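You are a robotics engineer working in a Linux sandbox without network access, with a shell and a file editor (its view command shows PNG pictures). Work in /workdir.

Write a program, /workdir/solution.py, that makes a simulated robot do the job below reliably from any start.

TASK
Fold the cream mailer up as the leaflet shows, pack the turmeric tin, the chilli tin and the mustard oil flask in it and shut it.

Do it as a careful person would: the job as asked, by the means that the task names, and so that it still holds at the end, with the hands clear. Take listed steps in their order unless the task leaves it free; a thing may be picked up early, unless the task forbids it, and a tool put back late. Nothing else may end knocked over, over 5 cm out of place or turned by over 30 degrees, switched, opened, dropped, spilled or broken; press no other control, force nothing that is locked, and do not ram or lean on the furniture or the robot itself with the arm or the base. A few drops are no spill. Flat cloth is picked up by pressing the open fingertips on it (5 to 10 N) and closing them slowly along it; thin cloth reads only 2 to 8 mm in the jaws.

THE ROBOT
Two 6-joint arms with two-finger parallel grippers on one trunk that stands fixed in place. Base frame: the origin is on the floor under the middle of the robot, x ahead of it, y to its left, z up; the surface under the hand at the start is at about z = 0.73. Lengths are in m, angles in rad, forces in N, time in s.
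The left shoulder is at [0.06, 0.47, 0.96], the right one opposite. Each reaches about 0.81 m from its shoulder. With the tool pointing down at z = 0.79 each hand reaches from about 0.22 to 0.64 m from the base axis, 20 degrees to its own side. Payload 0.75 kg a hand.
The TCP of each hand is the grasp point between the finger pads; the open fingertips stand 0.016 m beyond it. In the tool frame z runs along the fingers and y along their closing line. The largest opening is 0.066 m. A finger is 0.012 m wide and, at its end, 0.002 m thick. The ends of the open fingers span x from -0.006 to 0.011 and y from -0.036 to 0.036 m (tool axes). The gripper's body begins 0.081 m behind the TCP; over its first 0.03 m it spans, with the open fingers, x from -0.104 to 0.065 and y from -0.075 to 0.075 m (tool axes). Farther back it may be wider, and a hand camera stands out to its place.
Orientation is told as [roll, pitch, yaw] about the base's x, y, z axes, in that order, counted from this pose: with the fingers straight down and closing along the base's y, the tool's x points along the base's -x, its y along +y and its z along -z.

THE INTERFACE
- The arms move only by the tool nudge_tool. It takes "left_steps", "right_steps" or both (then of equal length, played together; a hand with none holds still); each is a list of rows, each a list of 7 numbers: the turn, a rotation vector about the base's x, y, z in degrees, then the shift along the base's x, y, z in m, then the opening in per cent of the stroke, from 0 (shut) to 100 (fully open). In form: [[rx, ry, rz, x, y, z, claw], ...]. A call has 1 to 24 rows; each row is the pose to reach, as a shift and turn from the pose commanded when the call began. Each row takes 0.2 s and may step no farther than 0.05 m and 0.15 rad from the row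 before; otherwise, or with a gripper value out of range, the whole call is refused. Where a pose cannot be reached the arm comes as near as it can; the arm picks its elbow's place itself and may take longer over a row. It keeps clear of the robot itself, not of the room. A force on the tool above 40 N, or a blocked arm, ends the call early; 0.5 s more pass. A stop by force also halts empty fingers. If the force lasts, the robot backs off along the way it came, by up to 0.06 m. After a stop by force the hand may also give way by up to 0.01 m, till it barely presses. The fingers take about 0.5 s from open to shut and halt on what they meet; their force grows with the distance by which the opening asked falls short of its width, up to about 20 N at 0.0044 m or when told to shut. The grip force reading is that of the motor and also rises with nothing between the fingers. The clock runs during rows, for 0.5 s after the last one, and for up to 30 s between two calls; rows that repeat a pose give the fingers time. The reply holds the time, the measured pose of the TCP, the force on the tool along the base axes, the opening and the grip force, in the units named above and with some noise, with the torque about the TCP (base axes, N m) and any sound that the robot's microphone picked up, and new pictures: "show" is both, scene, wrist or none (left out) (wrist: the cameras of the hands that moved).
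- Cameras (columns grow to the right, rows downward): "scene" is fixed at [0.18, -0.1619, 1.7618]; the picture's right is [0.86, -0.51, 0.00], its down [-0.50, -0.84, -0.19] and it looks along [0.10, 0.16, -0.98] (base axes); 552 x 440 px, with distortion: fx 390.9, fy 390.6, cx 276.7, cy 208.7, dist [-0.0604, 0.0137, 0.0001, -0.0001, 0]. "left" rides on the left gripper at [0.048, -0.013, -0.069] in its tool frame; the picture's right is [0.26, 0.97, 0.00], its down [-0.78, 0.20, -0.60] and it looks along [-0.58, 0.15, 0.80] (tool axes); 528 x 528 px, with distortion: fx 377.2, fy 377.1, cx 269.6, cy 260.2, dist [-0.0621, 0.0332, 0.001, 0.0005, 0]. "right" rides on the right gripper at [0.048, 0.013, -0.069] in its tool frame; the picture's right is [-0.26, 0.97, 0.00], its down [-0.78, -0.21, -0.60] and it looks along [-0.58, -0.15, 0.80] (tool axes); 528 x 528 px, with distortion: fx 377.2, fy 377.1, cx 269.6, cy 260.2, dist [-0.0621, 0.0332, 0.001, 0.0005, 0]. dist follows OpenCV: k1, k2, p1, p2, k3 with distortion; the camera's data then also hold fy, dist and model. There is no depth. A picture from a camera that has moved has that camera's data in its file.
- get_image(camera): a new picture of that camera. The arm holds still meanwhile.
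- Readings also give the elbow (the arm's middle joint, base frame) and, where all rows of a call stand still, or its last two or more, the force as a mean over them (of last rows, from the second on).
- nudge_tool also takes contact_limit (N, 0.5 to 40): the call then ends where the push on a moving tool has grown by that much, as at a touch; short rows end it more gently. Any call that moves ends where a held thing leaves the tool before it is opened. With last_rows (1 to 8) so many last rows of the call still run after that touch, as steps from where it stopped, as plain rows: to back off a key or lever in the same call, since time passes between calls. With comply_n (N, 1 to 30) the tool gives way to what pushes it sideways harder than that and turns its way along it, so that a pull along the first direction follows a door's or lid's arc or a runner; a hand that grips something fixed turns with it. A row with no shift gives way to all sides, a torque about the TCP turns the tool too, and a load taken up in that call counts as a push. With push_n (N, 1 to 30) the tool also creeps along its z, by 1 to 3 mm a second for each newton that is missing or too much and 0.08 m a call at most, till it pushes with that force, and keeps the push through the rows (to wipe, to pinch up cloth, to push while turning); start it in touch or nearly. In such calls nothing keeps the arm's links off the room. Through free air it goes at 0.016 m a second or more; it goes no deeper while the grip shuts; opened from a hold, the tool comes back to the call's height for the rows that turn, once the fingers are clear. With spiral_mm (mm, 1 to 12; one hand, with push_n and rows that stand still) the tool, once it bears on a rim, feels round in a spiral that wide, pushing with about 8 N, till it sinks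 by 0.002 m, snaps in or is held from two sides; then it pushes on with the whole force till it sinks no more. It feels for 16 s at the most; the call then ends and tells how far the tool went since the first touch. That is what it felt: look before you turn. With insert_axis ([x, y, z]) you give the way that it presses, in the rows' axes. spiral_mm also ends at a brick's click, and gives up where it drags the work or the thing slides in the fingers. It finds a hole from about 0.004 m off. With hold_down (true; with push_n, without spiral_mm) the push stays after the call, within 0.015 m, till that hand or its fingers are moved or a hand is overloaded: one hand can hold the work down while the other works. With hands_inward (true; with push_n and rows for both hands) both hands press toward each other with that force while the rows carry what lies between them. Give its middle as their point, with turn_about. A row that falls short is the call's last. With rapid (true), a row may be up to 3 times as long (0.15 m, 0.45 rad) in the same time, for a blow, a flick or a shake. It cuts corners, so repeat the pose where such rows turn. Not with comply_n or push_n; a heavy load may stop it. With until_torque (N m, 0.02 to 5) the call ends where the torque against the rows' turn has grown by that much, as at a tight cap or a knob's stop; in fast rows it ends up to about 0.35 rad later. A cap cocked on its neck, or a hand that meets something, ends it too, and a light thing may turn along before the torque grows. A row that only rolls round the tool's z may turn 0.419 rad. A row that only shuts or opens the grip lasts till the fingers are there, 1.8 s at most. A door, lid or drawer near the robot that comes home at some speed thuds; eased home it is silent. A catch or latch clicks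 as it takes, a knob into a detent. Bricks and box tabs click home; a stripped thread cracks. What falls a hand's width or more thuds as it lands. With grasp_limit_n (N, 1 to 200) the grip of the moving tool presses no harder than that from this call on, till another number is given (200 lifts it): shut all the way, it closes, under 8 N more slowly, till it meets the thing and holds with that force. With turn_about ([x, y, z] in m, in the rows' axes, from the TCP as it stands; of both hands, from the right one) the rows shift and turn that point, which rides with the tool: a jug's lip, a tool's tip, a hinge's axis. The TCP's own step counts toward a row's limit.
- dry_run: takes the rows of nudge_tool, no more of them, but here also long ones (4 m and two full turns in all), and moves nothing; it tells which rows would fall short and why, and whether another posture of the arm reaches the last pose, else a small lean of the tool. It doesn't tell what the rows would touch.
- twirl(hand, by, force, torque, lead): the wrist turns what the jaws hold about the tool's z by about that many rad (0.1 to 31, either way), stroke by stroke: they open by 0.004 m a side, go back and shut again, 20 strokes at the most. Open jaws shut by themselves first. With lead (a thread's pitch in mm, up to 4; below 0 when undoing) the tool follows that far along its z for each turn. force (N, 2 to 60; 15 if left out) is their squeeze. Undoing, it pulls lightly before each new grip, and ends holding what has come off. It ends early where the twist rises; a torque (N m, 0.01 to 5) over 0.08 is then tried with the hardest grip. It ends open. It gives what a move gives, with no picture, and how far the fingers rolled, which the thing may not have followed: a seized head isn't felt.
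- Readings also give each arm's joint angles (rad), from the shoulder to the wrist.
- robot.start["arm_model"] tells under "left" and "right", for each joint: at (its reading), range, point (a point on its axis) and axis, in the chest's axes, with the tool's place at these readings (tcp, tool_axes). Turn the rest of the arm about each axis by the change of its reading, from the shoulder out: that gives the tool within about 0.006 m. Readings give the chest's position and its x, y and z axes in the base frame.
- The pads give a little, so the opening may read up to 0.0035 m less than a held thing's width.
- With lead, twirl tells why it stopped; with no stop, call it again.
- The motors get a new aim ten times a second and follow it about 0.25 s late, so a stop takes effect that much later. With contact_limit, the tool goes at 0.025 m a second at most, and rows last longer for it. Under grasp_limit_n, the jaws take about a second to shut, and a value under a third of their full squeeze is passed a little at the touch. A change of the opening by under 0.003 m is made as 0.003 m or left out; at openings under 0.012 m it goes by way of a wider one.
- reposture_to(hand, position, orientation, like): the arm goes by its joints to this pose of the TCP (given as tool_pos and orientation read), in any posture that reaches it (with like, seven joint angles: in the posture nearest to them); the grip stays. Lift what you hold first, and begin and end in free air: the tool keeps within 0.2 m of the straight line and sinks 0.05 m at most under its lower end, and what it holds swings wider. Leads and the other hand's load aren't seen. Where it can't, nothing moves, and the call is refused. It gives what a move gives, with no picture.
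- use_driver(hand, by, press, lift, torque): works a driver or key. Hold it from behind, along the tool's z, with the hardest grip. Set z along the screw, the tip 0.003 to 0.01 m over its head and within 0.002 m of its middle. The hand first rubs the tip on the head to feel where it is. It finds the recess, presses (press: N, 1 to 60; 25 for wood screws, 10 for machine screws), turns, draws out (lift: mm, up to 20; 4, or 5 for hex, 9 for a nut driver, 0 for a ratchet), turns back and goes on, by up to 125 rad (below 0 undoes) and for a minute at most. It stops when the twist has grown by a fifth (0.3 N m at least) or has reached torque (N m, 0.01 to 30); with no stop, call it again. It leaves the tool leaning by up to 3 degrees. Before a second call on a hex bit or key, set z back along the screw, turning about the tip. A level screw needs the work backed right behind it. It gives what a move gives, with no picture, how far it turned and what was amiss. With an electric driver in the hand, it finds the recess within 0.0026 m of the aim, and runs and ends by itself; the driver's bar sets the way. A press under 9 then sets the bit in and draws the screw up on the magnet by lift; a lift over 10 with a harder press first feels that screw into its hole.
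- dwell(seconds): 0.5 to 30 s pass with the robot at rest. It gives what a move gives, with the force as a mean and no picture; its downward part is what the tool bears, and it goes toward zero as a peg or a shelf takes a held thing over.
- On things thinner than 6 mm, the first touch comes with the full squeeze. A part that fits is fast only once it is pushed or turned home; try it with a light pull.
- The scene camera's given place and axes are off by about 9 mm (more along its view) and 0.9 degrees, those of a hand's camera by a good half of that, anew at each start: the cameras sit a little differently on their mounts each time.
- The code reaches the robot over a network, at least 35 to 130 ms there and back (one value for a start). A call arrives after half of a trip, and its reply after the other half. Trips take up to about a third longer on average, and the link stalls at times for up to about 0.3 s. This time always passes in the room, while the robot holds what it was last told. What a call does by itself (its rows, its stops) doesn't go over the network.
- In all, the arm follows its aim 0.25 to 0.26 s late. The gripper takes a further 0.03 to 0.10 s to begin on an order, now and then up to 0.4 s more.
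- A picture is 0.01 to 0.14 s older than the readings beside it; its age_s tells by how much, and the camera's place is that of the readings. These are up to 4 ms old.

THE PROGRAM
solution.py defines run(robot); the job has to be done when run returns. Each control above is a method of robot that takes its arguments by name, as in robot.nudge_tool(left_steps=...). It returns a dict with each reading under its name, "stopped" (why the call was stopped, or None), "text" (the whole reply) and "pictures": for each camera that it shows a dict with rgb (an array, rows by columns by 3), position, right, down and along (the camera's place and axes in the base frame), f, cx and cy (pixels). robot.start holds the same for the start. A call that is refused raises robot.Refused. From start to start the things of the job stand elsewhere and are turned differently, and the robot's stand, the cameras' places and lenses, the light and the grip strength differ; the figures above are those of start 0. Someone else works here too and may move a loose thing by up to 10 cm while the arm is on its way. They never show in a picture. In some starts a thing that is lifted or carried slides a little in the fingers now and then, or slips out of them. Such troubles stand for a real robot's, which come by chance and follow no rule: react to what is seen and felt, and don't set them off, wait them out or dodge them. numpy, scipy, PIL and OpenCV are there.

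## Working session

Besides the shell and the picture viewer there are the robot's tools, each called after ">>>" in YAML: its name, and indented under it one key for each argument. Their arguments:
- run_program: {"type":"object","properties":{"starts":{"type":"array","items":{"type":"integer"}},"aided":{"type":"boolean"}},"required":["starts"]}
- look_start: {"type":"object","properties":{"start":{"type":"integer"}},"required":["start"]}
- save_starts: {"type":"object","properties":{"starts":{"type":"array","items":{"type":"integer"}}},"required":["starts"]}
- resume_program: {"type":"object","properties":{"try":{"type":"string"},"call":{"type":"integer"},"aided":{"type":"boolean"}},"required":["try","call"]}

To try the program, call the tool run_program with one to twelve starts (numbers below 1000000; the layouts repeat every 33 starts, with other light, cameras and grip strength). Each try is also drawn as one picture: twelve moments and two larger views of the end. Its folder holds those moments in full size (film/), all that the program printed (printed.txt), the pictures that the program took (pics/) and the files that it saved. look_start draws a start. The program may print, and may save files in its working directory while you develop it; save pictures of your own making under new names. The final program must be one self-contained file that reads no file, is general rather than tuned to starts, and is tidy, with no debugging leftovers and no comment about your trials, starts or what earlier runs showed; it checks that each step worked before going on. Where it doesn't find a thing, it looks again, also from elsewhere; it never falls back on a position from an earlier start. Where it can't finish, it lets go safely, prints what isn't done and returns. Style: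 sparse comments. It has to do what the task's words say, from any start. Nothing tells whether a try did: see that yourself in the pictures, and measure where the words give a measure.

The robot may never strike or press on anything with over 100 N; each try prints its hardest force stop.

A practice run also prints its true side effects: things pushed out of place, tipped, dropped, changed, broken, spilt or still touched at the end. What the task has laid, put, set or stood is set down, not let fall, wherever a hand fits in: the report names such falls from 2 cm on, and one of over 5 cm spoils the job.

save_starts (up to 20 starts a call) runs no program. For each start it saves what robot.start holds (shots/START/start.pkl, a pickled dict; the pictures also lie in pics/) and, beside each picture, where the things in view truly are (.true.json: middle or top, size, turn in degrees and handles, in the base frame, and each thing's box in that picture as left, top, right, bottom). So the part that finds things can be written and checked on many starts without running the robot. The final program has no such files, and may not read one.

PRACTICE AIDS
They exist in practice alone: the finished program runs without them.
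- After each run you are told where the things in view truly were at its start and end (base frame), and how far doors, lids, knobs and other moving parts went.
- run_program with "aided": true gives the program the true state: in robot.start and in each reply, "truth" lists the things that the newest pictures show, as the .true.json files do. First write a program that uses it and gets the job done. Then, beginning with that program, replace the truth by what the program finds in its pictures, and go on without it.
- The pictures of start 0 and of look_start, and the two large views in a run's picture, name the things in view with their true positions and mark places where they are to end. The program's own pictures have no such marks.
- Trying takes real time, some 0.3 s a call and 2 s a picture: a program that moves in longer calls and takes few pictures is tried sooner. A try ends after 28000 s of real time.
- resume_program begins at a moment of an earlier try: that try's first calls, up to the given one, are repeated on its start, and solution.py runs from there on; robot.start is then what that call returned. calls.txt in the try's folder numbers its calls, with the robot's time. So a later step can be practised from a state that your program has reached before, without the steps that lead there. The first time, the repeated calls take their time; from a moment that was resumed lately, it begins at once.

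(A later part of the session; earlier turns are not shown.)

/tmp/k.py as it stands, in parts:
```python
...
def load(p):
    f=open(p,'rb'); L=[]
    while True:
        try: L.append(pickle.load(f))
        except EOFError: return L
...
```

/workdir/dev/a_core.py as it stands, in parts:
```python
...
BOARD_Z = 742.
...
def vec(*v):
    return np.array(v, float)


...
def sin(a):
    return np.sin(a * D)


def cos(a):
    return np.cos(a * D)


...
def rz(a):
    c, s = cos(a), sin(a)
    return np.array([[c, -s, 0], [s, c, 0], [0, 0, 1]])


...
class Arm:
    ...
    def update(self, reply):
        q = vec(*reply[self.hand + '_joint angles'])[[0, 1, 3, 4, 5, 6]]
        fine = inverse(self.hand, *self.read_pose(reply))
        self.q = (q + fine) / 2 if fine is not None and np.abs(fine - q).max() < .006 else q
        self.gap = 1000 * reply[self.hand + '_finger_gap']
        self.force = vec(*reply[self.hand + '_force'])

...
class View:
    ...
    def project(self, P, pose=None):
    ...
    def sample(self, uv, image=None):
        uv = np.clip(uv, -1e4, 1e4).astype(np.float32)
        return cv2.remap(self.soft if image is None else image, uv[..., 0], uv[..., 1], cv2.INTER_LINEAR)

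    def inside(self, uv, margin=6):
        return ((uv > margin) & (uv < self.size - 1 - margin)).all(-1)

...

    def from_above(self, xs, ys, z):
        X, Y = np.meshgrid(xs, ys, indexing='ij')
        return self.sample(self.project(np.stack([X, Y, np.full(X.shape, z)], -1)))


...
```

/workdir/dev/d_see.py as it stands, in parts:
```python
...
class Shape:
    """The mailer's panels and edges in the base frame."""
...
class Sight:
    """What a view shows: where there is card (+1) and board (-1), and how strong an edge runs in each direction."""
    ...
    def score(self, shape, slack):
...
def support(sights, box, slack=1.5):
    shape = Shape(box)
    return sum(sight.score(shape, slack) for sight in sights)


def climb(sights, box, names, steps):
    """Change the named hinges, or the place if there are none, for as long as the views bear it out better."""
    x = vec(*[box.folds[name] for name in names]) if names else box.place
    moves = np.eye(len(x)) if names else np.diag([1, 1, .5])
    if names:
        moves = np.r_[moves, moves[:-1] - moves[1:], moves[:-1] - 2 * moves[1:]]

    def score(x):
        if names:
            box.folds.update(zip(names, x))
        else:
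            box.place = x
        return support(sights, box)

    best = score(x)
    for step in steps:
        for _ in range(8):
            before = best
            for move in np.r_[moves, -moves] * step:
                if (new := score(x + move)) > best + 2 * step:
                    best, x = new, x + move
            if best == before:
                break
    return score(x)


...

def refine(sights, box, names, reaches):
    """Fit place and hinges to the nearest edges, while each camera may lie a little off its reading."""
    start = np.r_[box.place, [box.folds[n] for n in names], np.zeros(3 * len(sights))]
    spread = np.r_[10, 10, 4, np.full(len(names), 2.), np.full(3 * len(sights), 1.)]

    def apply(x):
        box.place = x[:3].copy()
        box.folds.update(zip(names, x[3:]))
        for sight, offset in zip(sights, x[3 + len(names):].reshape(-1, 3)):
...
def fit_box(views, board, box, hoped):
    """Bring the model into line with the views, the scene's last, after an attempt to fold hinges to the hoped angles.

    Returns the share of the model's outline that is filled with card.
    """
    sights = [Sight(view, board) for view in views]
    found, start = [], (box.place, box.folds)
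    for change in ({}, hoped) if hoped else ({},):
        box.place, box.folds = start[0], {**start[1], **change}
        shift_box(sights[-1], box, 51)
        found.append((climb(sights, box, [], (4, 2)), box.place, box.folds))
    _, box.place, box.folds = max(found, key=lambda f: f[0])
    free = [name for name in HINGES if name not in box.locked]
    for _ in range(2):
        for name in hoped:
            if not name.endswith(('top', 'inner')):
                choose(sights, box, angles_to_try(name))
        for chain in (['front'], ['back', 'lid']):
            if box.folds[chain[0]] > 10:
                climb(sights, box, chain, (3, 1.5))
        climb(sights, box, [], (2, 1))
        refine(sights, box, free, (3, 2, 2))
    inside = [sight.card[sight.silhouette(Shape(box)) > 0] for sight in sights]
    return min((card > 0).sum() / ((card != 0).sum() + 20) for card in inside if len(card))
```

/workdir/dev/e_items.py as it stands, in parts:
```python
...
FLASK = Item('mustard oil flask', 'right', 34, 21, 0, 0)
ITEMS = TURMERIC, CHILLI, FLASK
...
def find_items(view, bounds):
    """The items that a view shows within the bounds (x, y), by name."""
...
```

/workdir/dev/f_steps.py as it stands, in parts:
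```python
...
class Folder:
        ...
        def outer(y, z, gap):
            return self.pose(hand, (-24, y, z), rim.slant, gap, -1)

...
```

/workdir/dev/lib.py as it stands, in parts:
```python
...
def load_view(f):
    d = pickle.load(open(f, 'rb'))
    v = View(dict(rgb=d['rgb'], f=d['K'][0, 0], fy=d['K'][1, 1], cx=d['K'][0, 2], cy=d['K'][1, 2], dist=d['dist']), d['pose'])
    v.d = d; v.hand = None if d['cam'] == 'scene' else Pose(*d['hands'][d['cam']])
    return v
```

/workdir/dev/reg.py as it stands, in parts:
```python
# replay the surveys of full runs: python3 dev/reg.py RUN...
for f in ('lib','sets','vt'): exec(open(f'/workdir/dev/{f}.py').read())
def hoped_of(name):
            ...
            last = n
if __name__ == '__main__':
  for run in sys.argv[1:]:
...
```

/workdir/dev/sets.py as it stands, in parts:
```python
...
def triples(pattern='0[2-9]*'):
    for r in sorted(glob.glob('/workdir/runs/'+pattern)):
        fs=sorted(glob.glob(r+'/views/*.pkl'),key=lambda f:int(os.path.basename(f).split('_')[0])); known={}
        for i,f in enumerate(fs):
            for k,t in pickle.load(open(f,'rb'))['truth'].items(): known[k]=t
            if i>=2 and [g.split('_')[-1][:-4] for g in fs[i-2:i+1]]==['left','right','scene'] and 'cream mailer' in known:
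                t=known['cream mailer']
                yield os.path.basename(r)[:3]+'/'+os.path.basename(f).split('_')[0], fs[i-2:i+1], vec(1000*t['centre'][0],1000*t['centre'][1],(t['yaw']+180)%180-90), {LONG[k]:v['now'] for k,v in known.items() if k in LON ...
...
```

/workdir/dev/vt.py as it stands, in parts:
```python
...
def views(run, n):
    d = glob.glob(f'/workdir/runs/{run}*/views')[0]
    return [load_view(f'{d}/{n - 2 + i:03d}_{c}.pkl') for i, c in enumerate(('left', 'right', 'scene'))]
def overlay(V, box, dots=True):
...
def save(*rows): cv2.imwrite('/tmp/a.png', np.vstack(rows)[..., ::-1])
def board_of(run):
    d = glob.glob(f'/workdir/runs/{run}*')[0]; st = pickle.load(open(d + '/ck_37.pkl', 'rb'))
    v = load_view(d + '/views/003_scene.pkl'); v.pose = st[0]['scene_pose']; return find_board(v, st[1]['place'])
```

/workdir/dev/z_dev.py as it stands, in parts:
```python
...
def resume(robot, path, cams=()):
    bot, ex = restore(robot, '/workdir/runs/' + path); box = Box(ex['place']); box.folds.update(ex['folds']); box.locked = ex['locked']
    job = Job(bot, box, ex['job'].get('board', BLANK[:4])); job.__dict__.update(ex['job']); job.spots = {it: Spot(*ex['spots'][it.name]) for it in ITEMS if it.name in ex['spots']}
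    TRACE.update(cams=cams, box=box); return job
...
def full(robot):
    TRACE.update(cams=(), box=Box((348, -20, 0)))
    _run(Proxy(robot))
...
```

View /tmp/a.png

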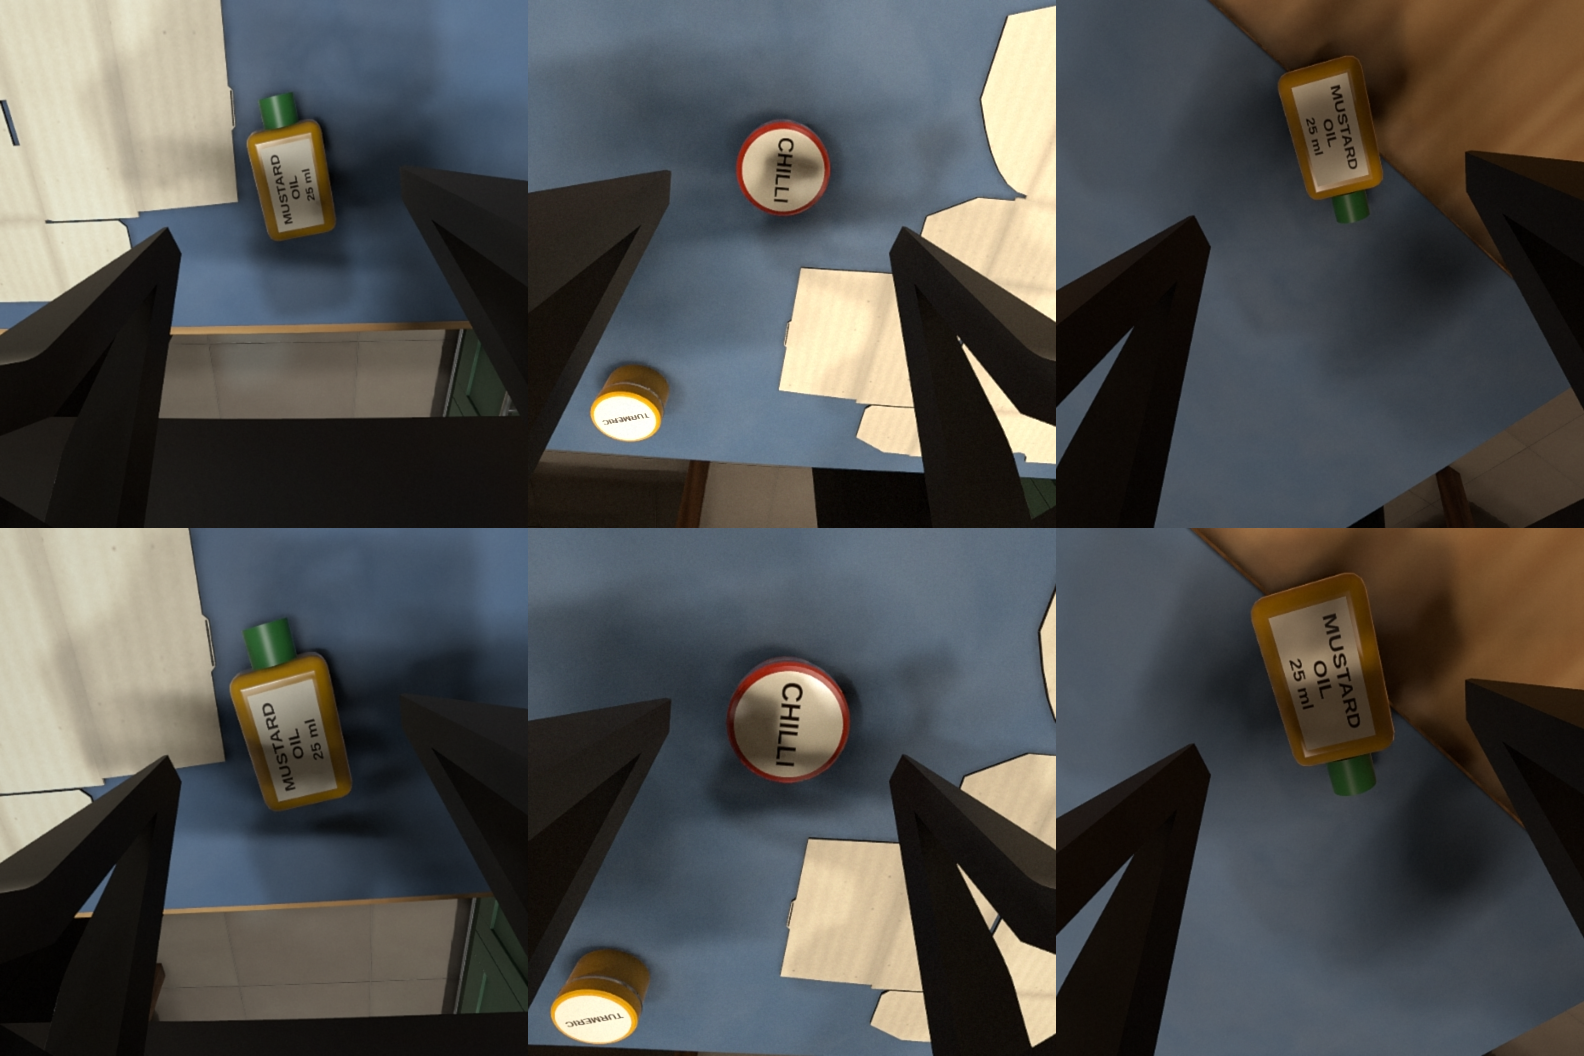

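```bash
cd /workdir; cat > /tmp/i2.py <<'E'
exec(open('/workdir/dev/reg.py').read().split("if __name__")[0])
run='055_start14'; BD=board_of(run)
V=views(run,177); b=ck(run,177); b0=ck(run,157)
r1=overlay(V,b)
t=ck(run,157); t.place=vec(325.5,-112,0); t.folds.update({'right outer':90,'right top':90,'right inner':90,'front':87,'back':88})
S=[Sight(v,BD) for v in V]
print([round(s.score(Shape(b),1.5)) for s in S],[round(s.score(Shape(t),1.5)) for s in S])
b.locked=set(t.locked); print([round(s.score(Shape(b),1.5)) for s in S])
for v in V: print({LONG[k]: x['now'] for k, x in v.d['truth'].items() if k in LONG and 'now' in x})
save(r1,overlay(V,t))
E
python3 /tmp/i2.py
```

```text
[9578, 8691, 4667] [9895, 9015, 4752]
[9583, 8687, 4676]
{'right outer': 89.5, 'right top': 88.3, 'right inner': 90.9, 'left front ear': 90.3, 'left outer': 29.9, 'left inner': 4.8, 'right wing': 1.2, 'left top': 31.6, 'left back ear': 93.6, 'left wing': 1.3, 'tuck': 0.0}
{'right outer': 89.5, 'right top': 88.3, 'right inner': 90.9, 'left front ear': 90.3, 'left outer': 29.9, 'left inner': 4.8, 'right wing': 1.2, 'left top': 31.6, 'left back ear': 93.6, 'left wing': 1.3, 'tuck': 0.0}
{'right outer': 89.5, 'right top': 88.3, 'right inner': 90.9, 'left front ear': 90.3, 'left outer': 29.9, 'left inner': 4.8, 'right wing': 1.2, 'left top': 31.6, 'left back ear': 93.6, 'left wing': 1.3, 'tuck': 0.0}
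```

View /tmp/a.png

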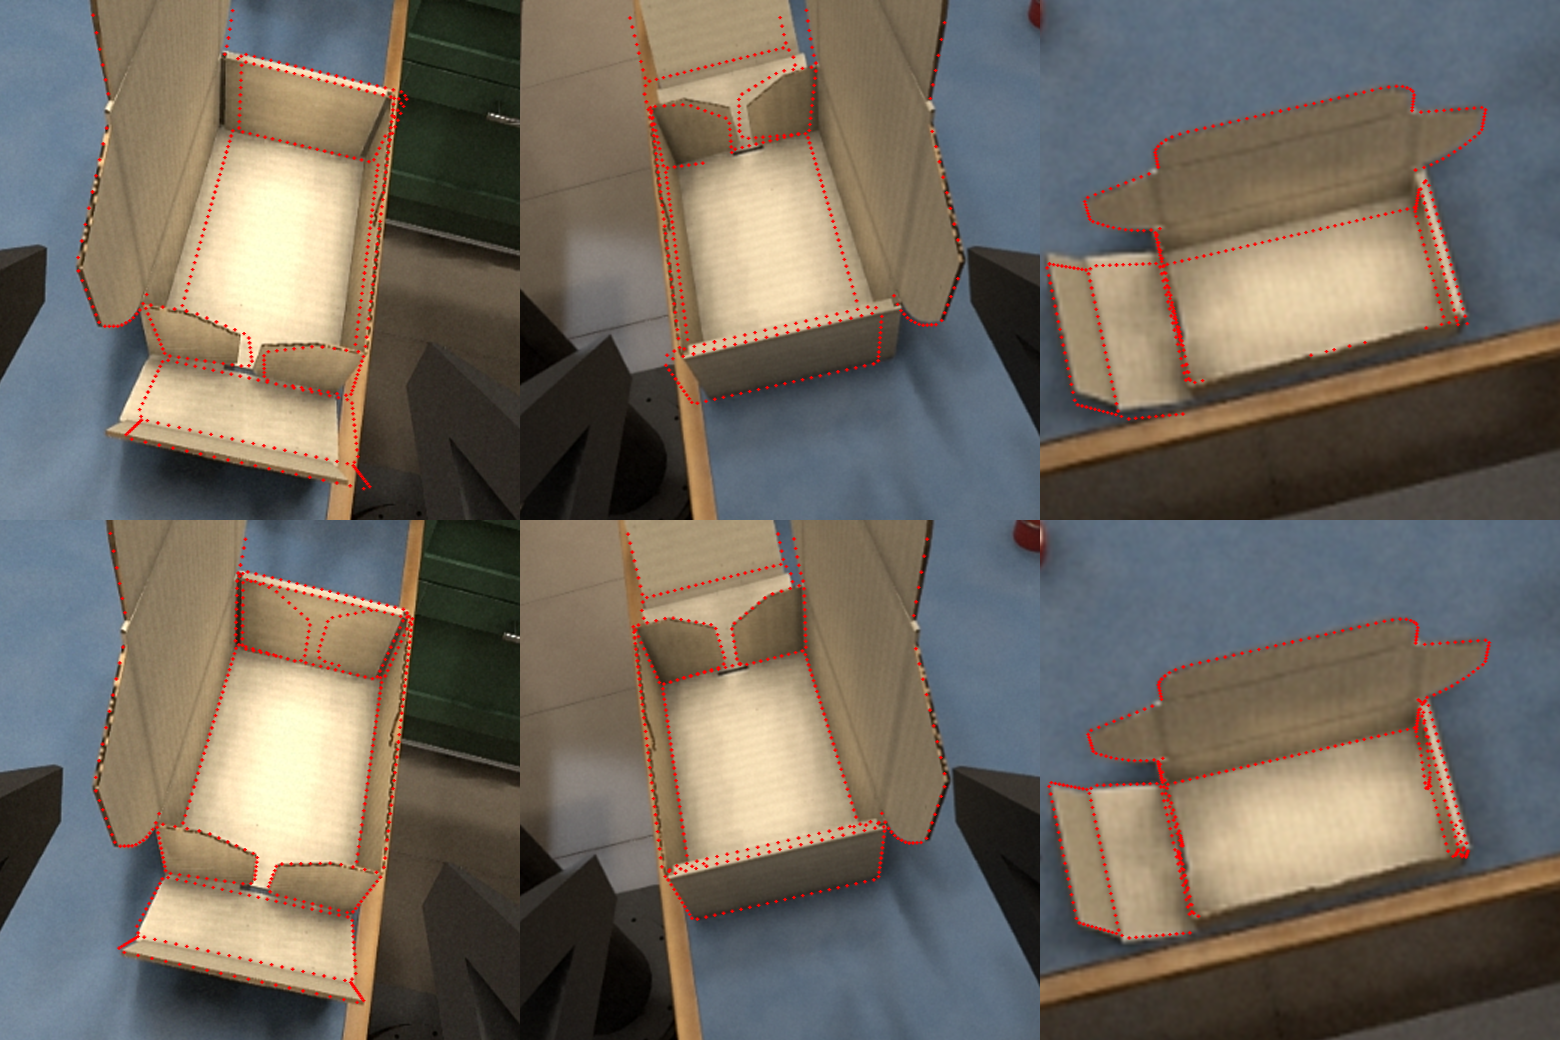

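```bash
cd /workdir; cp -r dev /tmp/dev_055; python3 - <<'E'
import re
s=open('dev/d_see.py').read()
a=s.index('def climb('); b=s.index('def refine(')
s=s[:a]+'''def chain_moves(names):
    """Changes of hinges that follow each other, singly and such that the last panel stays about where it is."""
    return [{name: 1} for name in names] + [{a: 1, b: -k} for a, b in zip(names, names[1:]) for k in (1, 2)]


def place_moves(box):
    """Changes of place, also such that the upright walls lean to keep their tops where they are."""
    moves = [{'x': 1}, {'y': 1}, {'yaw': .5}]
    front = {'x': 1, 'front': -1.1 * (box.folds['front'] > 50)}
    if box.folds['back'] > 50:
        moves += [{'x': 1, 'back': .45}, {**front, 'back': .45}, {**front, 'back': 1.1, 'lid': -1.1}]
    return moves + [front] * (box.folds['front'] > 50)


def climb(sights, box, moves, steps):
    """Make moves for as long as the views bear the model out better."""
    best, state = support(sights, box), (box.place, box.folds)
    for step in steps:
        for _ in range(8):
            before = best
            for move, size in itertools.product(moves, (step, -step)):
                box.place = state[0] + size * vec(*[move.get(key, 0) for key in ('x', 'y', 'yaw')])
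                box.folds = {name: fold + size * move.get(name, 0) for name, fold in state[1].items()}
                if (new := support(sights, box)) > best + 2 * step:
                    best, state = new, (box.place, box.folds)
            if best == before:
                break
    box.place, box.folds = state
    return best


def choose(sights, box, options):
    """Take that one of the optional angles which, after a little change, the views bear out best."""
    def score(option):
        box.folds = {**box.folds, **option}
        return support(sights, box, 2.5)

    found = []
    for option in sorted(options, key=score)[-3:]:
        box.folds = {**box.folds, **option}
        found.append((climb(sights, box, chain_moves([name for name in option if name != 'base']), (4, 2)), box.folds))
    box.folds = max(found, key=lambda f: f[0])[1]


'''+s[b:]
s=s.replace("found.append((climb(sights, box, [], (4, 2)), box.place, box.folds))","found.append((climb(sights, box, place_moves(box), (8, 4, 2)), box.place, box.folds))")
s=s.replace("climb(sights, box, chain, (3, 1.5))","climb(sights, box, chain_moves(chain), (3, 1.5))")
s=s.replace("climb(sights, box, [], (2, 1))","climb(sights, box, place_moves(box), (6, 2, 1))")
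open('dev/d_see.py','w').write(s)
E
(python3 dev/reg.py 055_start14 054_start3 > /tmp/r1.txt 2>&1 &  python3 dev/reg.py 055_start5 052_start0 > /tmp/r2.txt 2>&1; wait); cat /tmp/r1.txt /tmp/r2.txt
```

```text
Traceback (most recent call last):
  File "/workdir/dev/reg.py", line 24, in <module>
    share = fit_box(V, BD, b, hoped_of(step)); T = {}
  File "<string>", line 913, in fit_box
  File "<string>", line 821, in place_moves
TypeError: can't multiply sequence by non-int of type 'numpy.bool'
Traceback (most recent call last):
  File "/workdir/dev/reg.py", line 24, in <module>
    share = fit_box(V, BD, b, hoped_of(step)); T = {}
  File "<string>", line 913, in fit_box
  File "<string>", line 821, in place_moves
TypeError: can't multiply sequence by non-int of type 'numpy.bool'
```

```bash
cd /workdir; python3 - <<'E'
s=open('dev/d_see.py').read()
a=s.index('def place_moves('); b=s.index('def climb(')
s=s[:a]+'''def place_moves(box):
    """Changes of place, also such that the upright walls lean to keep their tops where they are."""
    moves = [{'x': 1}, {'y': 1}, {'yaw': .5}]
    if box.folds['front'] > 50:
        moves += [{'x': 1, 'front': -1.1}]
        if box.folds['back'] > 50:
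            moves += [{'x': 1, 'back': .45}, {'x': 1, 'front': -1.1, 'back': .45}, {'x': 1, 'front': -1.1, 'back': 1.1, 'lid': -1.1}]
    return moves


'''+s[b:]
open('dev/d_see.py','w').write(s)
E
export OMP_NUM_THREADS=1 OPENBLAS_NUM_THREADS=1; (python3 dev/reg.py 055_start14 054_start3 > /tmp/r1.txt 2>&1 &  python3 dev/reg.py 055_start5 052_start0 > /tmp/r2.txt 2>&1; wait); cat /tmp/r1.txt /tmp/r2.txt
```

```text
055 52 fold the front wal 2.3s 1.00 [0. 0. 0.] TRUTH RFE6 LFE5 OLD 
055 71 fold the back wall 3.8s 1.00 [ 0. -0.  0.] TRUTH RFE5 LFE5 OLD 
055 86 fold the right ear 2.9s 1.00 [ 0. -0. -0.] TRUTH LFE6 OLD 
055 101 fold the left ears 3.2s 1.00 [ 0. -0.  0.] TRUTH  OLD 
055 121 raise the left sid 5.0s 1.00 [0. 0. 0.] TRUTH LT-6 OLD 
055 137 raise the left sid 5.1s 1.00 [-0. -0.  0.] TRUTH LO7 LT-11 OLD LT-4
055 157 raise the right si 5.6s 1.00 [-0.  0.  0.] TRUTH LO4 LT-7 OLD 
055 177 roll the right sid 5.3s 0.99 [8.7 0.3 0.4] TRUTH RO-5 RT-5 LO5 LT-7 OLD F-10 B8 L-7 LBE4 RBE7 RO-6 RT-5
055 195 roll the left side 5.7s 0.99 [10.8 -0.7  0.1] TRUTH LT-3 OLD F-12 B9 L-8
055 204 move the mailer ba 2.1s 0.99 [10.5 -0.7  0.1] TRUTH LO-5 OLD F-14 B10 L-8
055 213 move the mailer ba 2.3s 0.99 [10.4 -0.7  0.1] TRUTH LO-5 OLD F-14 B11 L-11
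055 222 move the mailer ba 2.2s 0.99 [10.5 -0.6  0.1] TRUTH LO-5 OLD F-14 B12 L-12
055 231 move the mailer ba 2.2s 0.99 [10.5 -0.7  0. ] TRUTH LO-5 OLD F-16 B12 L-13
055 240 move the mailer ba 2.0s 0.99 [10.4 -0.7  0.1] TRUTH LO-5 OLD F-15 B12 L-12
054 55 set the chilli tin 1.2s 1.00 [ 0.  0. -0.] TRUTH  OLD 
054 63 shift the blank 1.4s 1.00 [0. 0. 0.] TRUTH  OLD 
054 78 fold the front wal 2.2s 1.00 [ 0.  0. -0.] TRUTH RFE7 LFE6 OLD 
054 96 fold the back wall 3.8s 1.00 [0. 0. 0.] TRUTH RFE7 LFE6 OLD 
054 111 fold the right ear 3.5s 1.00 [ 0. -0. -0.] TRUTH LFE7 OLD 
054 126 fold the left ears 3.8s 1.00 [-0.  0. -0.] TRUTH  OLD 
054 146 raise the left sid 5.9s 1.00 [-0. -0.  0.] TRUTH  OLD 
054 166 raise the right si 6.7s 1.00 [ 0.   0.1 -0. ] TRUTH  OLD 
054 184 roll the right sid 7.0s 1.00 [0.  0.1 0. ] TRUTH  OLD RBE4
054 200 roll the left side 5.2s 0.99 [-0.   0.1  0. ] TRUTH LT-4 LO-5 OLD LBE4 LO-5 LT-4
054 209 move the tray 2.1s 0.99 [0.1 0.  0. ] TRUTH  OLD 
054 226 pack the turmeric  1.8s 0.99 [ 0. -0. -0.] TRUTH  OLD 
054 244 pack the chilli ti 1.9s 0.99 [ 0.  -0.1 -0. ] TRUTH  OLD 
054 264 pack the mustard o 1.8s 0.99 [-0. -0. -0.] TRUTH  OLD 
054 275 fold the tuck flap 3.0s 0.99 [ 1.9 -0.3 -0. ] TRUTH  OLD 
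054 289 fold the right win 2.5s 1.00 [-0.6  0.1 -0.1] TRUTH  OLD 
054 302 fold the left wing 2.5s 1.00 [0. 0. 0.] TRUTH  OLD 
054 319 shut the lid 3.3s 0.93 [0.1 0.3 0. ] TRUTH T-15 OLD 
055 55 find the chilli ti 1.3s 1.00 [ 0. -0.  0.] TRUTH  OLD 
055 70 fold the front wal 2.2s 1.00 [ 0. -0. -0.] TRUTH RFE7 LFE7 OLD 
055 89 fold the back wall 3.7s 1.00 [ 0.  0. -0.] TRUTH RFE7 LFE6 OLD 
055 104 fold the right ear 3.4s 1.00 [ 0. -0. -0.] TRUTH LFE7 OLD 
055 119 fold the left ears 3.5s 1.00 [-0.  0. -0.] TRUTH  OLD 
055 139 raise the left sid 5.6s 1.00 [-0. -0.  0.] TRUTH LT-7 LO4 OLD 
055 159 raise the right si 6.1s 0.99 [-0. -0. -0.] TRUTH RT-10 RO6 LT-6 LO4 OLD 
055 177 roll the right sid 5.8s 0.99 [ 0. -0.  0.] TRUTH RT-5 RO-5 LT-6 LO3 OLD RBE5 RO-6 RT-5
055 196 roll the left side 5.2s 0.99 [-0.  -0.1 -0. ] TRUTH  OLD LBE5
055 205 move the tray 2.0s 0.99 [0.1 0.  0. ] TRUTH  OLD 
055 222 pack the turmeric  1.7s 0.99 [0. 0. 0.] TRUTH  OLD 
055 242 pack the chilli ti 1.9s 0.99 [0. 0. 0.] TRUTH  OLD 
055 257 pack the mustard o 1.8s 0.99 [0. 0. 0.] TRUTH  OLD 
055 272 pack the mustard o 1.8s 0.99 [0. 0. 0.] TRUTH  OLD 
055 287 pack the mustard o 1.7s 0.99 [0. 0. 0.] TRUTH  OLD 
055 302 pack the mustard o 1.7s 0.99 [0. 0. 0.] TRUTH  OLD 
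055 317 pack the mustard o 1.6s 0.99 [0. 0. 0.] TRUTH  OLD 
052 44 find the turmeric  1.3s 1.00 [ 0. -0.  0.] TRUTH  OLD 
052 59 fold the front wal 2.2s 1.00 [-0. -0. -0.] TRUTH RFE6 LFE6 OLD 
052 78 fold the back wall 3.6s 1.00 [ 0. -0.  0.] TRUTH RFE6 LFE6 OLD 
052 93 fold the right ear 3.2s 1.00 [ 0.  0. -0.] TRUTH LFE6 OLD 
052 108 fold the left ears 3.6s 1.00 [0. 0. 0.] TRUTH  OLD 
052 128 raise the left sid 5.6s 0.99 [ 0.  -0.1 -0. ] TRUTH LT-11 LO6 OLD LO6 LT-11
052 148 raise the right si 6.2s 1.00 [-0.   0.1  0. ] TRUTH RO4 RT-7 OLD 
052 165 roll the right sid 6.8s 0.99 [0. 0. 0.] TRUTH  OLD RBE4
052 182 roll the left side 5.6s 0.99 [ 0.1 -0.1 -0. ] TRUTH LT-4 OLD LBE4 LT-4
052 199 pack the turmeric  1.8s 0.99 [-0.  0. -0.] TRUTH  OLD 
052 217 pack the chilli ti 1.9s 0.99 [ 0. -0. -0.] TRUTH  OLD 
052 237 pack the mustard o 1.8s 0.99 [ 0. -0.  0.] TRUTH  OLD 
052 248 fold the tuck flap 2.9s 0.99 [0. 0. 0.] TRUTH  OLD 
052 261 fold the right win 3.0s 0.99 [ 0.1  0.  -0. ] TRUTH  OLD 
052 274 fold the right win 2.7s 0.99 [-3.3 -0.3  0.1] TRUTH  OLD F4 B-3 L3
052 287 fold the left wing 2.9s 0.99 [-0.1  0.   0. ] TRUTH  OLD 
052 304 shut the lid 3.0s 0.93 [ 0.  -0.1  0. ] TRUTH T-15 OLD 
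```

```bash
cd /workdir; cat > dev/it.py <<'E'
# item detection over logged views: python3 dev/it.py 'PATTERN' [-v]
for f in ('lib','sets','vt'): exec(open(f'/workdir/dev/{f}.py').read())
def cases(pattern):
    for r in sorted(glob.glob('/workdir/runs/'+pattern)):
        if not os.path.exists(r+'/ck_37.pkl'): continue
        place=pickle.load(open(r+'/ck_37.pkl','rb'))[1]['place']
        for f in sorted(glob.glob(r+'/views/*.pkl')):
            if int(os.path.basename(f)[:3])>=35: yield f,place
if __name__=='__main__':
  st=Counter(); errs=[]; miss=[]; T=0
  for f,place in cases(sys.argv[1]):
    v=load_view(f); t0=time.time(); got=find_items(v,((180,place[0]+290),(place[1]-520,place[1]+520))); T+=time.time()-t0; kind='scene' if v.hand is None else 'hand'; st['n']+=1
    for it in ITEMS:
        t=v.d['truth'].get(it.name); g=got.get(it)
        if t is None:
            if g: st[kind,'unlisted']+=1; print('UNLISTED',f[14:],it.name,g)
            continue
        c=1000*vec(*t['centre']); uv=v.project(c+[0,0,12]); 
        if g is None:
            if v.inside(uv,45): st[kind,'miss']+=1; miss.append((f,it,uv))
            continue
        e=np.linalg.norm(g.centre-c[:2]); errs.append(e); st[kind,'ok']+=1
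        if e>14: print('FAR',f[14:],it.name,e.round(1),g)
        if it is FLASK and abs((g.yaw-t['yaw']+180)%360-180)>8: print('YAW',f[14:],g,t['yaw'])
  print(dict(st),np.percentile(errs,[50,90,99]).round(1),'time',T/st['n'])
  ims=[]
  for f,it,uv in miss[::max(1,len(miss)//60+1)]:
    v=load_view(f); r=20 if v.hand is None else 90
    im=cv2.resize(cv2.getRectSubPix(v.rgb,(2*r,2*r),tuple(map(float,uv))),(150,150)); cv2.putText(im,f[15:17]+f[23:-4].replace('/views','')[:9]+it.name[0],(1,10),0,.38,(255,255,0)); ims.append(im)
  while len(ims)%10 or not ims: ims.append(np.zeros((150,150,3),np.uint8))
  save(*[np.hstack(ims[i:i+10]) for i in range(0,len(ims),10)])
E
python3 dev/it.py '05[245]*' | tail -30
```

```text
{'n': 434, ('scene', 'miss'): 191, ('scene', 'ok'): 186, ('hand', 'ok'): 191, ('hand', 'miss'): 85} [4.7 6.2 8.1] time 0.13233285840205883
```

View /tmp/a.png

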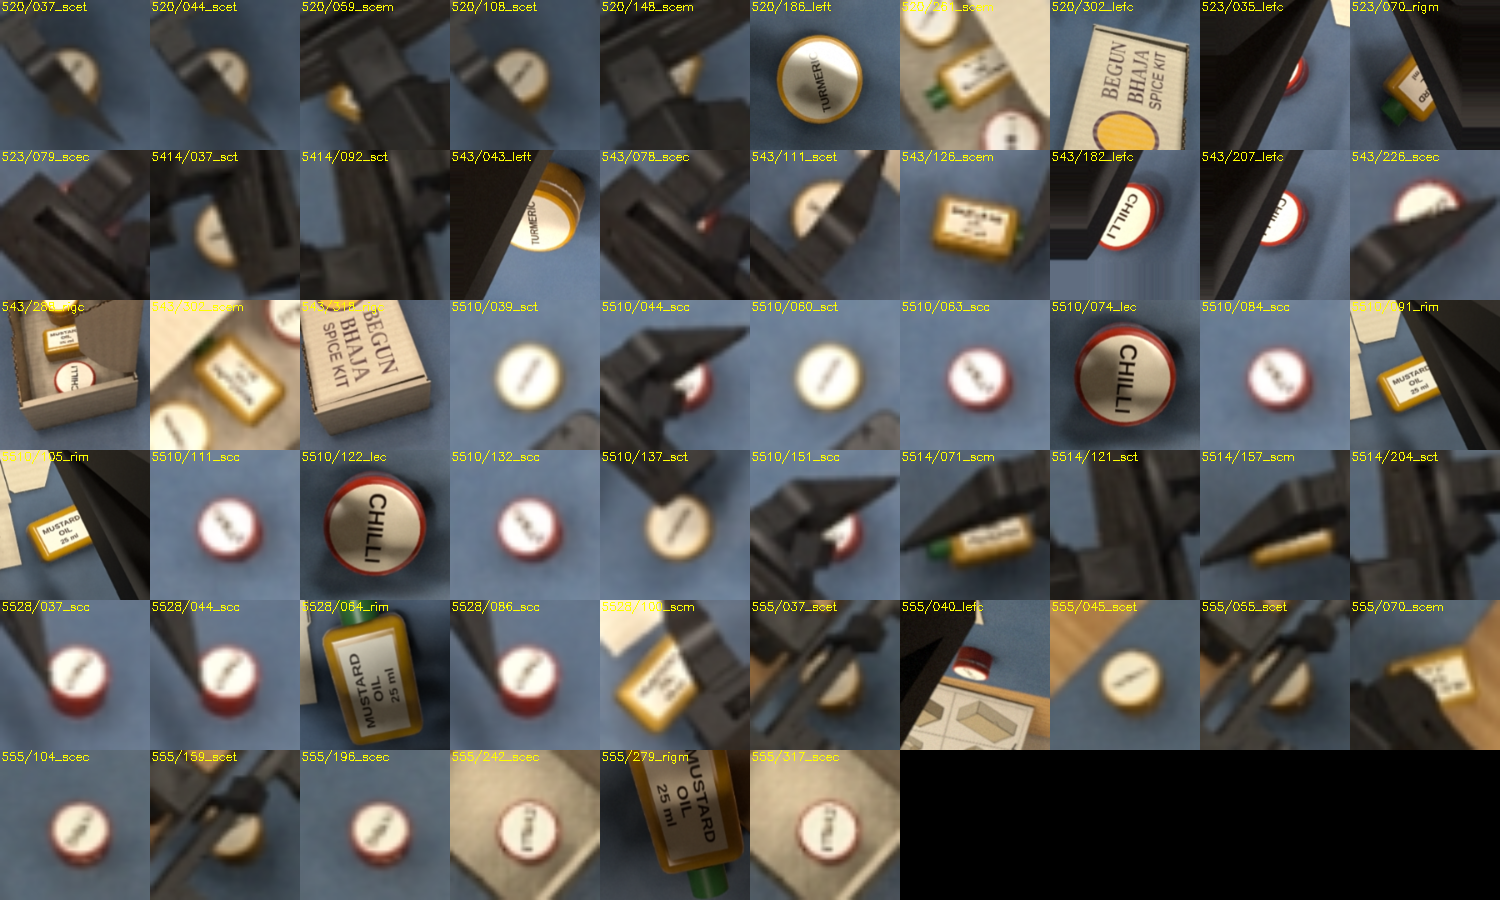

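```bash
cd /workdir; cat > dev/e_items.py <<'E'


# ---------------------------------------------------------------- seeing the tins and the flask

Item = namedtuple('Item', 'name hand width height slot roll')
TURMERIC = Item('turmeric tin', 'left', 41, 26, 50, 12)
CHILLI = Item('chilli tin', 'left', 41, 26, -50, -12)
FLASK = Item('mustard oil flask', 'right', 34, 21, 0, 0)
ITEMS = TURMERIC, CHILLI, FLASK
Spot = namedtuple('Spot', 'centre yaw quality')


def label_edge(item, yaw):
    """Pairs of points round the item's white label: one on its coloured rim, and one on the label."""
    if item is FLASK:
        rows = np.array([(x, 11 * s, 0, s) for s in (1, -1) for x in np.linspace(-17, 17, 9)]
                        + [(20.2 * s, y, s, 0) for s in (1, -1) for y in np.linspace(-8, 8, 5)])
        points, out = rows[:, :2], rows[:, 2:]
    else:
        out = np.array([(cos(a), sin(a)) for a in range(0, 360, 12)])
        points = 17.7 * out
    return np.stack([points + 1.7 * out, points - 2.2 * out]) @ rz(yaw)[:2, :2].T


def rough_places(view, item, tint, bounds):
    """The few places (x, y, yaw) that look most like the item's label."""
    xs, ys = (np.arange(*b, 2.) for b in bounds)
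    top, yaws, scores = view.from_above(xs, ys, BOARD_Z + item.height, tint), range(0, 180, 15 if item is FLASK else 180), []
    for yaw in yaws:
        rim, label = (np.histogram2d(*points.T, [np.arange(-27, 28, 2)] * 2)[0] for points in label_edge(item, yaw))
        scores.append(cv2.filter2D(top, -1, rim) - cv2.filter2D(np.abs(top), -1, label))
    best = np.max(scores, axis=0)
    for _ in range(4):
        j, i = cv2.minMaxLoc(best)[3]
        yield xs[i], ys[j], yaws[np.argmax([score[i, j] for score in scores])]
        cv2.circle(best, (j, i), 5, -100, -1)


def find_items(view, bounds):
    """Where the items lie that a view shows within the bounds (x, y). Only ratios count, so that shadows do no harm."""
    r, g, b = view.soft.transpose(2, 0, 1)
    red, yellow, green, pale = (r - g) / (r + 15), (g - b) / (r + 15), (g - np.maximum(r, b)) / (g + 15), np.log(b + 15)
    found = {}
    for item in ITEMS:
        tint, spots = red - np.abs(yellow) if item is CHILLI else yellow, []

        def pixels(points, z=item.height):
            return view.project(np.insert(points, 2, BOARD_Z + z, axis=-1))

        for place in rough_places(view, item, tint, bounds):
            turns = range(-12, 13, 2) if item is FLASK else [0]
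            tries = np.array(list(itertools.product(turns, range(-4, 5), range(-4, 5))))[:, [1, 2, 0]] + place
            edges = np.repeat([label_edge(item, place[2] + a) for a in turns], 81, axis=0)
            rim, label = pixels(edges + tries[:, None, None, :2]).transpose(1, 0, 2, 3)
            contrast = np.minimum((view.sample(rim, tint) - np.abs(view.sample(label, tint))) / .06,
                                  (view.sample(label, pale) - view.sample(rim, pale)) / .15)
            scores = (np.maximum(contrast, 0) / (1 + np.abs(contrast))).mean(1)
            weights = np.exp(40 * (scores - scores.max()))
            *centre, yaw = weights @ tries / weights.sum()
            quality = scores.max()
            if item is FLASK:
                caps = [view.sample(pixels(centre + np.outer(np.arange(29, 38), (cos(a), sin(a))), 15)[None], green).mean()
                        for a in (yaw, yaw + 180)]
                yaw += 180 * np.argmax(caps)
                centre, quality = centre + 7 * vec(cos(yaw), sin(yaw)), quality * (abs(caps[0] - caps[1]) > .04)
            spots.append(Spot(vec(*centre), yaw, quality))
        best = max(spots, key=lambda spot: spot.quality)
        if best.quality > QMIN:
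            found[item] = best
    return found
QMIN = .15
E
python3 - <<'E'
s=open('dev/a_core.py').read()
s=s.replace('''    def from_above(self, xs, ys, z):
        X, Y = np.meshgrid(xs, ys, indexing='ij')
        return self.sample(self.project(np.stack([X, Y, np.full(X.shape, z)], -1)))''','''    def from_above(self, xs, ys, z, image=None):
        X, Y = np.meshgrid(xs, ys, indexing='ij')
        return self.sample(self.project(np.stack([X, Y, np.full(X.shape, z)], -1)), image)''')
open('dev/a_core.py','w').write(s)
E
cat > /tmp/i3.py <<'E'
exec(open('/workdir/dev/it.py').read().split("if __name__")[0])
R=[];t0=time.time();n=0
for f,place in cases('05[245]*'):
    v=load_view(f); got=find_items(v,((180,place[0]+290),(place[1]-520,place[1]+520))); n+=1
    for it,g in got.items():
        t=v.d['truth'].get(it.name); e=999 if t is None else np.linalg.norm(g.centre-1000*vec(*t['centre'][:2]))
        R.append((it.name,v.hand is None,e,g.quality,f,g, None if t is None else t['yaw']))
pickle.dump([(*r[:5],tuple(r[5]),r[6]) for r in R],open('/tmp/R.pkl','wb')); print((time.time()-t0)/n)
for it in ITEMS:
  for sc in (True,False):
    q=lambda good:[r[3] for r in R if r[0]==it.name and r[1]==sc and (r[2]<10)==good]
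    print(it.name,'scene' if sc else 'hand ','good',np.histogram(q(True),np.arange(.15,.96,.05))[0],'\n      bad',np.histogram(q(False),np.arange(.15,.96,.05))[0])
E
python3 /tmp/i3.py
```

```text
0.2132148094440935
turmeric tin scene good [ 0  0  0  3  1  0 13  0 14  6  0  0  0  0  0  0] 
      bad [13 10 42 20  7  0  0  0  0  0  0  0  0  0  0  0]
turmeric tin hand  good [ 3 10  7  3  5  9  2  3  6  1  1  8 18 44  8  0] 
      bad [15  7  5  9 18 24  3  0  0  0  0  0  0  0  0  0]
chilli tin scene good [ 0  0  0  0  1  2  5  2  5 27 46  0  0  0  0  0] 
      bad [ 0  0  0  0  7 16 22  0  0  0  0  0  0  0  0  0]
chilli tin hand  good [ 2  4  1  1  3  4  8 13 16 17  9  9  4  9 16  0] 
      bad [2 9 3 0 3 1 0 0 0 0 0 0 0 0 0 0]
mustard oil flask scene good [ 0  0  0  2  3  7  2  8 36 31  5 17  1  0  0  0] 
      bad [1 3 0 4 0 0 0 0 0 0 0 0 0 0 0 0]
mustard oil flask hand  good [ 1  1  1  2  1  9  8  0  3 11  8  6  7 36 17  0] 
      bad [ 9 23 14 24  9  6  1  0  1  1  0  0  0  0  0  0]
```

```bash
cd /workdir; cat > /tmp/i4.py <<'E'
exec(open('/workdir/dev/it.py').read().split("if __name__")[0])
R=pickle.load(open('/tmp/R.pkl','rb')); ims=[]
def add(L,n):
    for name,sc,e,q,f,g,_ in L[::max(1,len(L)//n+1)]:
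        v=load_view(f); xs,ys=(np.arange(c-45,c+45,.6) for c in g[0]); im=np.clip(v.from_above(xs,ys,766),0,255).astype(np.uint8)
        cv2.putText(im,f'{f[15:17]}{f[23:25]} {name[0]} q{q:.2f} e{e:.0f}',(1,10),0,.38,(255,0,255)); ims.append(im)
    while len(ims)%10: ims.append(ims[0]*0)
add(sorted([r for r in R if r[2]>=10 and r[3]>float(sys.argv[1])],key=lambda r:-r[3]),40)
add(sorted([r for r in R if r[2]<10 and .3<r[3]<.55],key=lambda r:-r[3]),40)
save(*[np.hstack(ims[i:i+10]) for i in range(0,len(ims),10)])
E
python3 /tmp/i4.py .38
```

```text
Traceback (most recent call last):
  File "/tmp/i4.py", line 10, in <module>
    save(*[np.hstack(ims[i:i+10]) for i in range(0,len(ims),10)])
           ~~~~~~~~~^^^^^^^^^^^^^
ValueError: all the input array dimensions except for the concatenation axis must match exactly, but along dimension 0, the array at index 0 has size 150 and the array at index 2 has size 151
```

View /tmp/a.png

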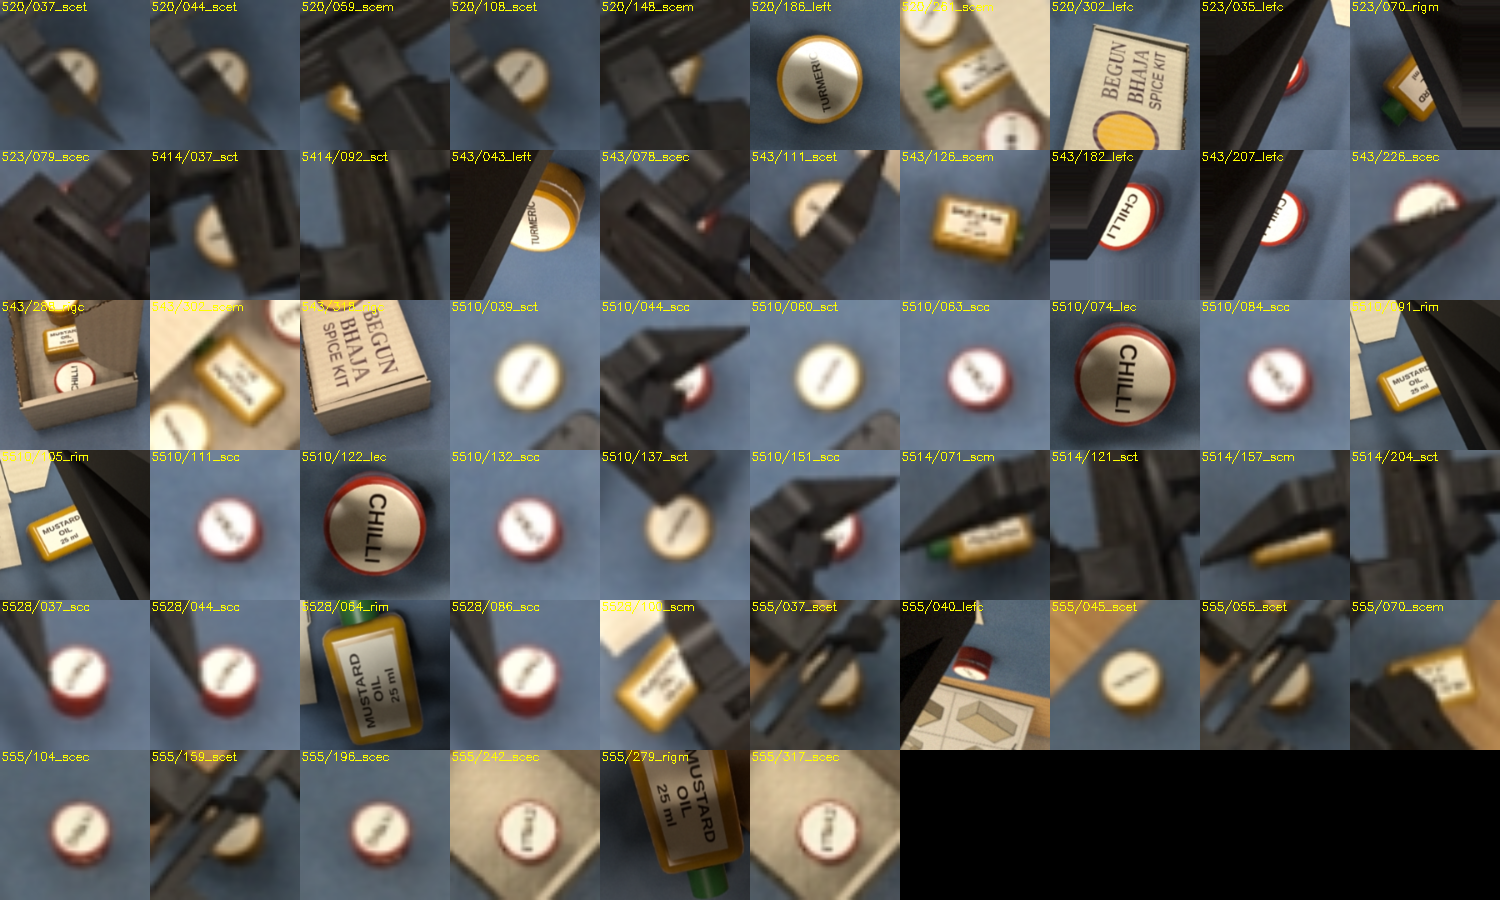

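```bash
cd /workdir; sed -i 's/np.arange(c-45,c+45,.6)/np.linspace(c-45,c+45,150)/' /tmp/i4.py; python3 /tmp/i4.py .38
```

```text
(no output)
```

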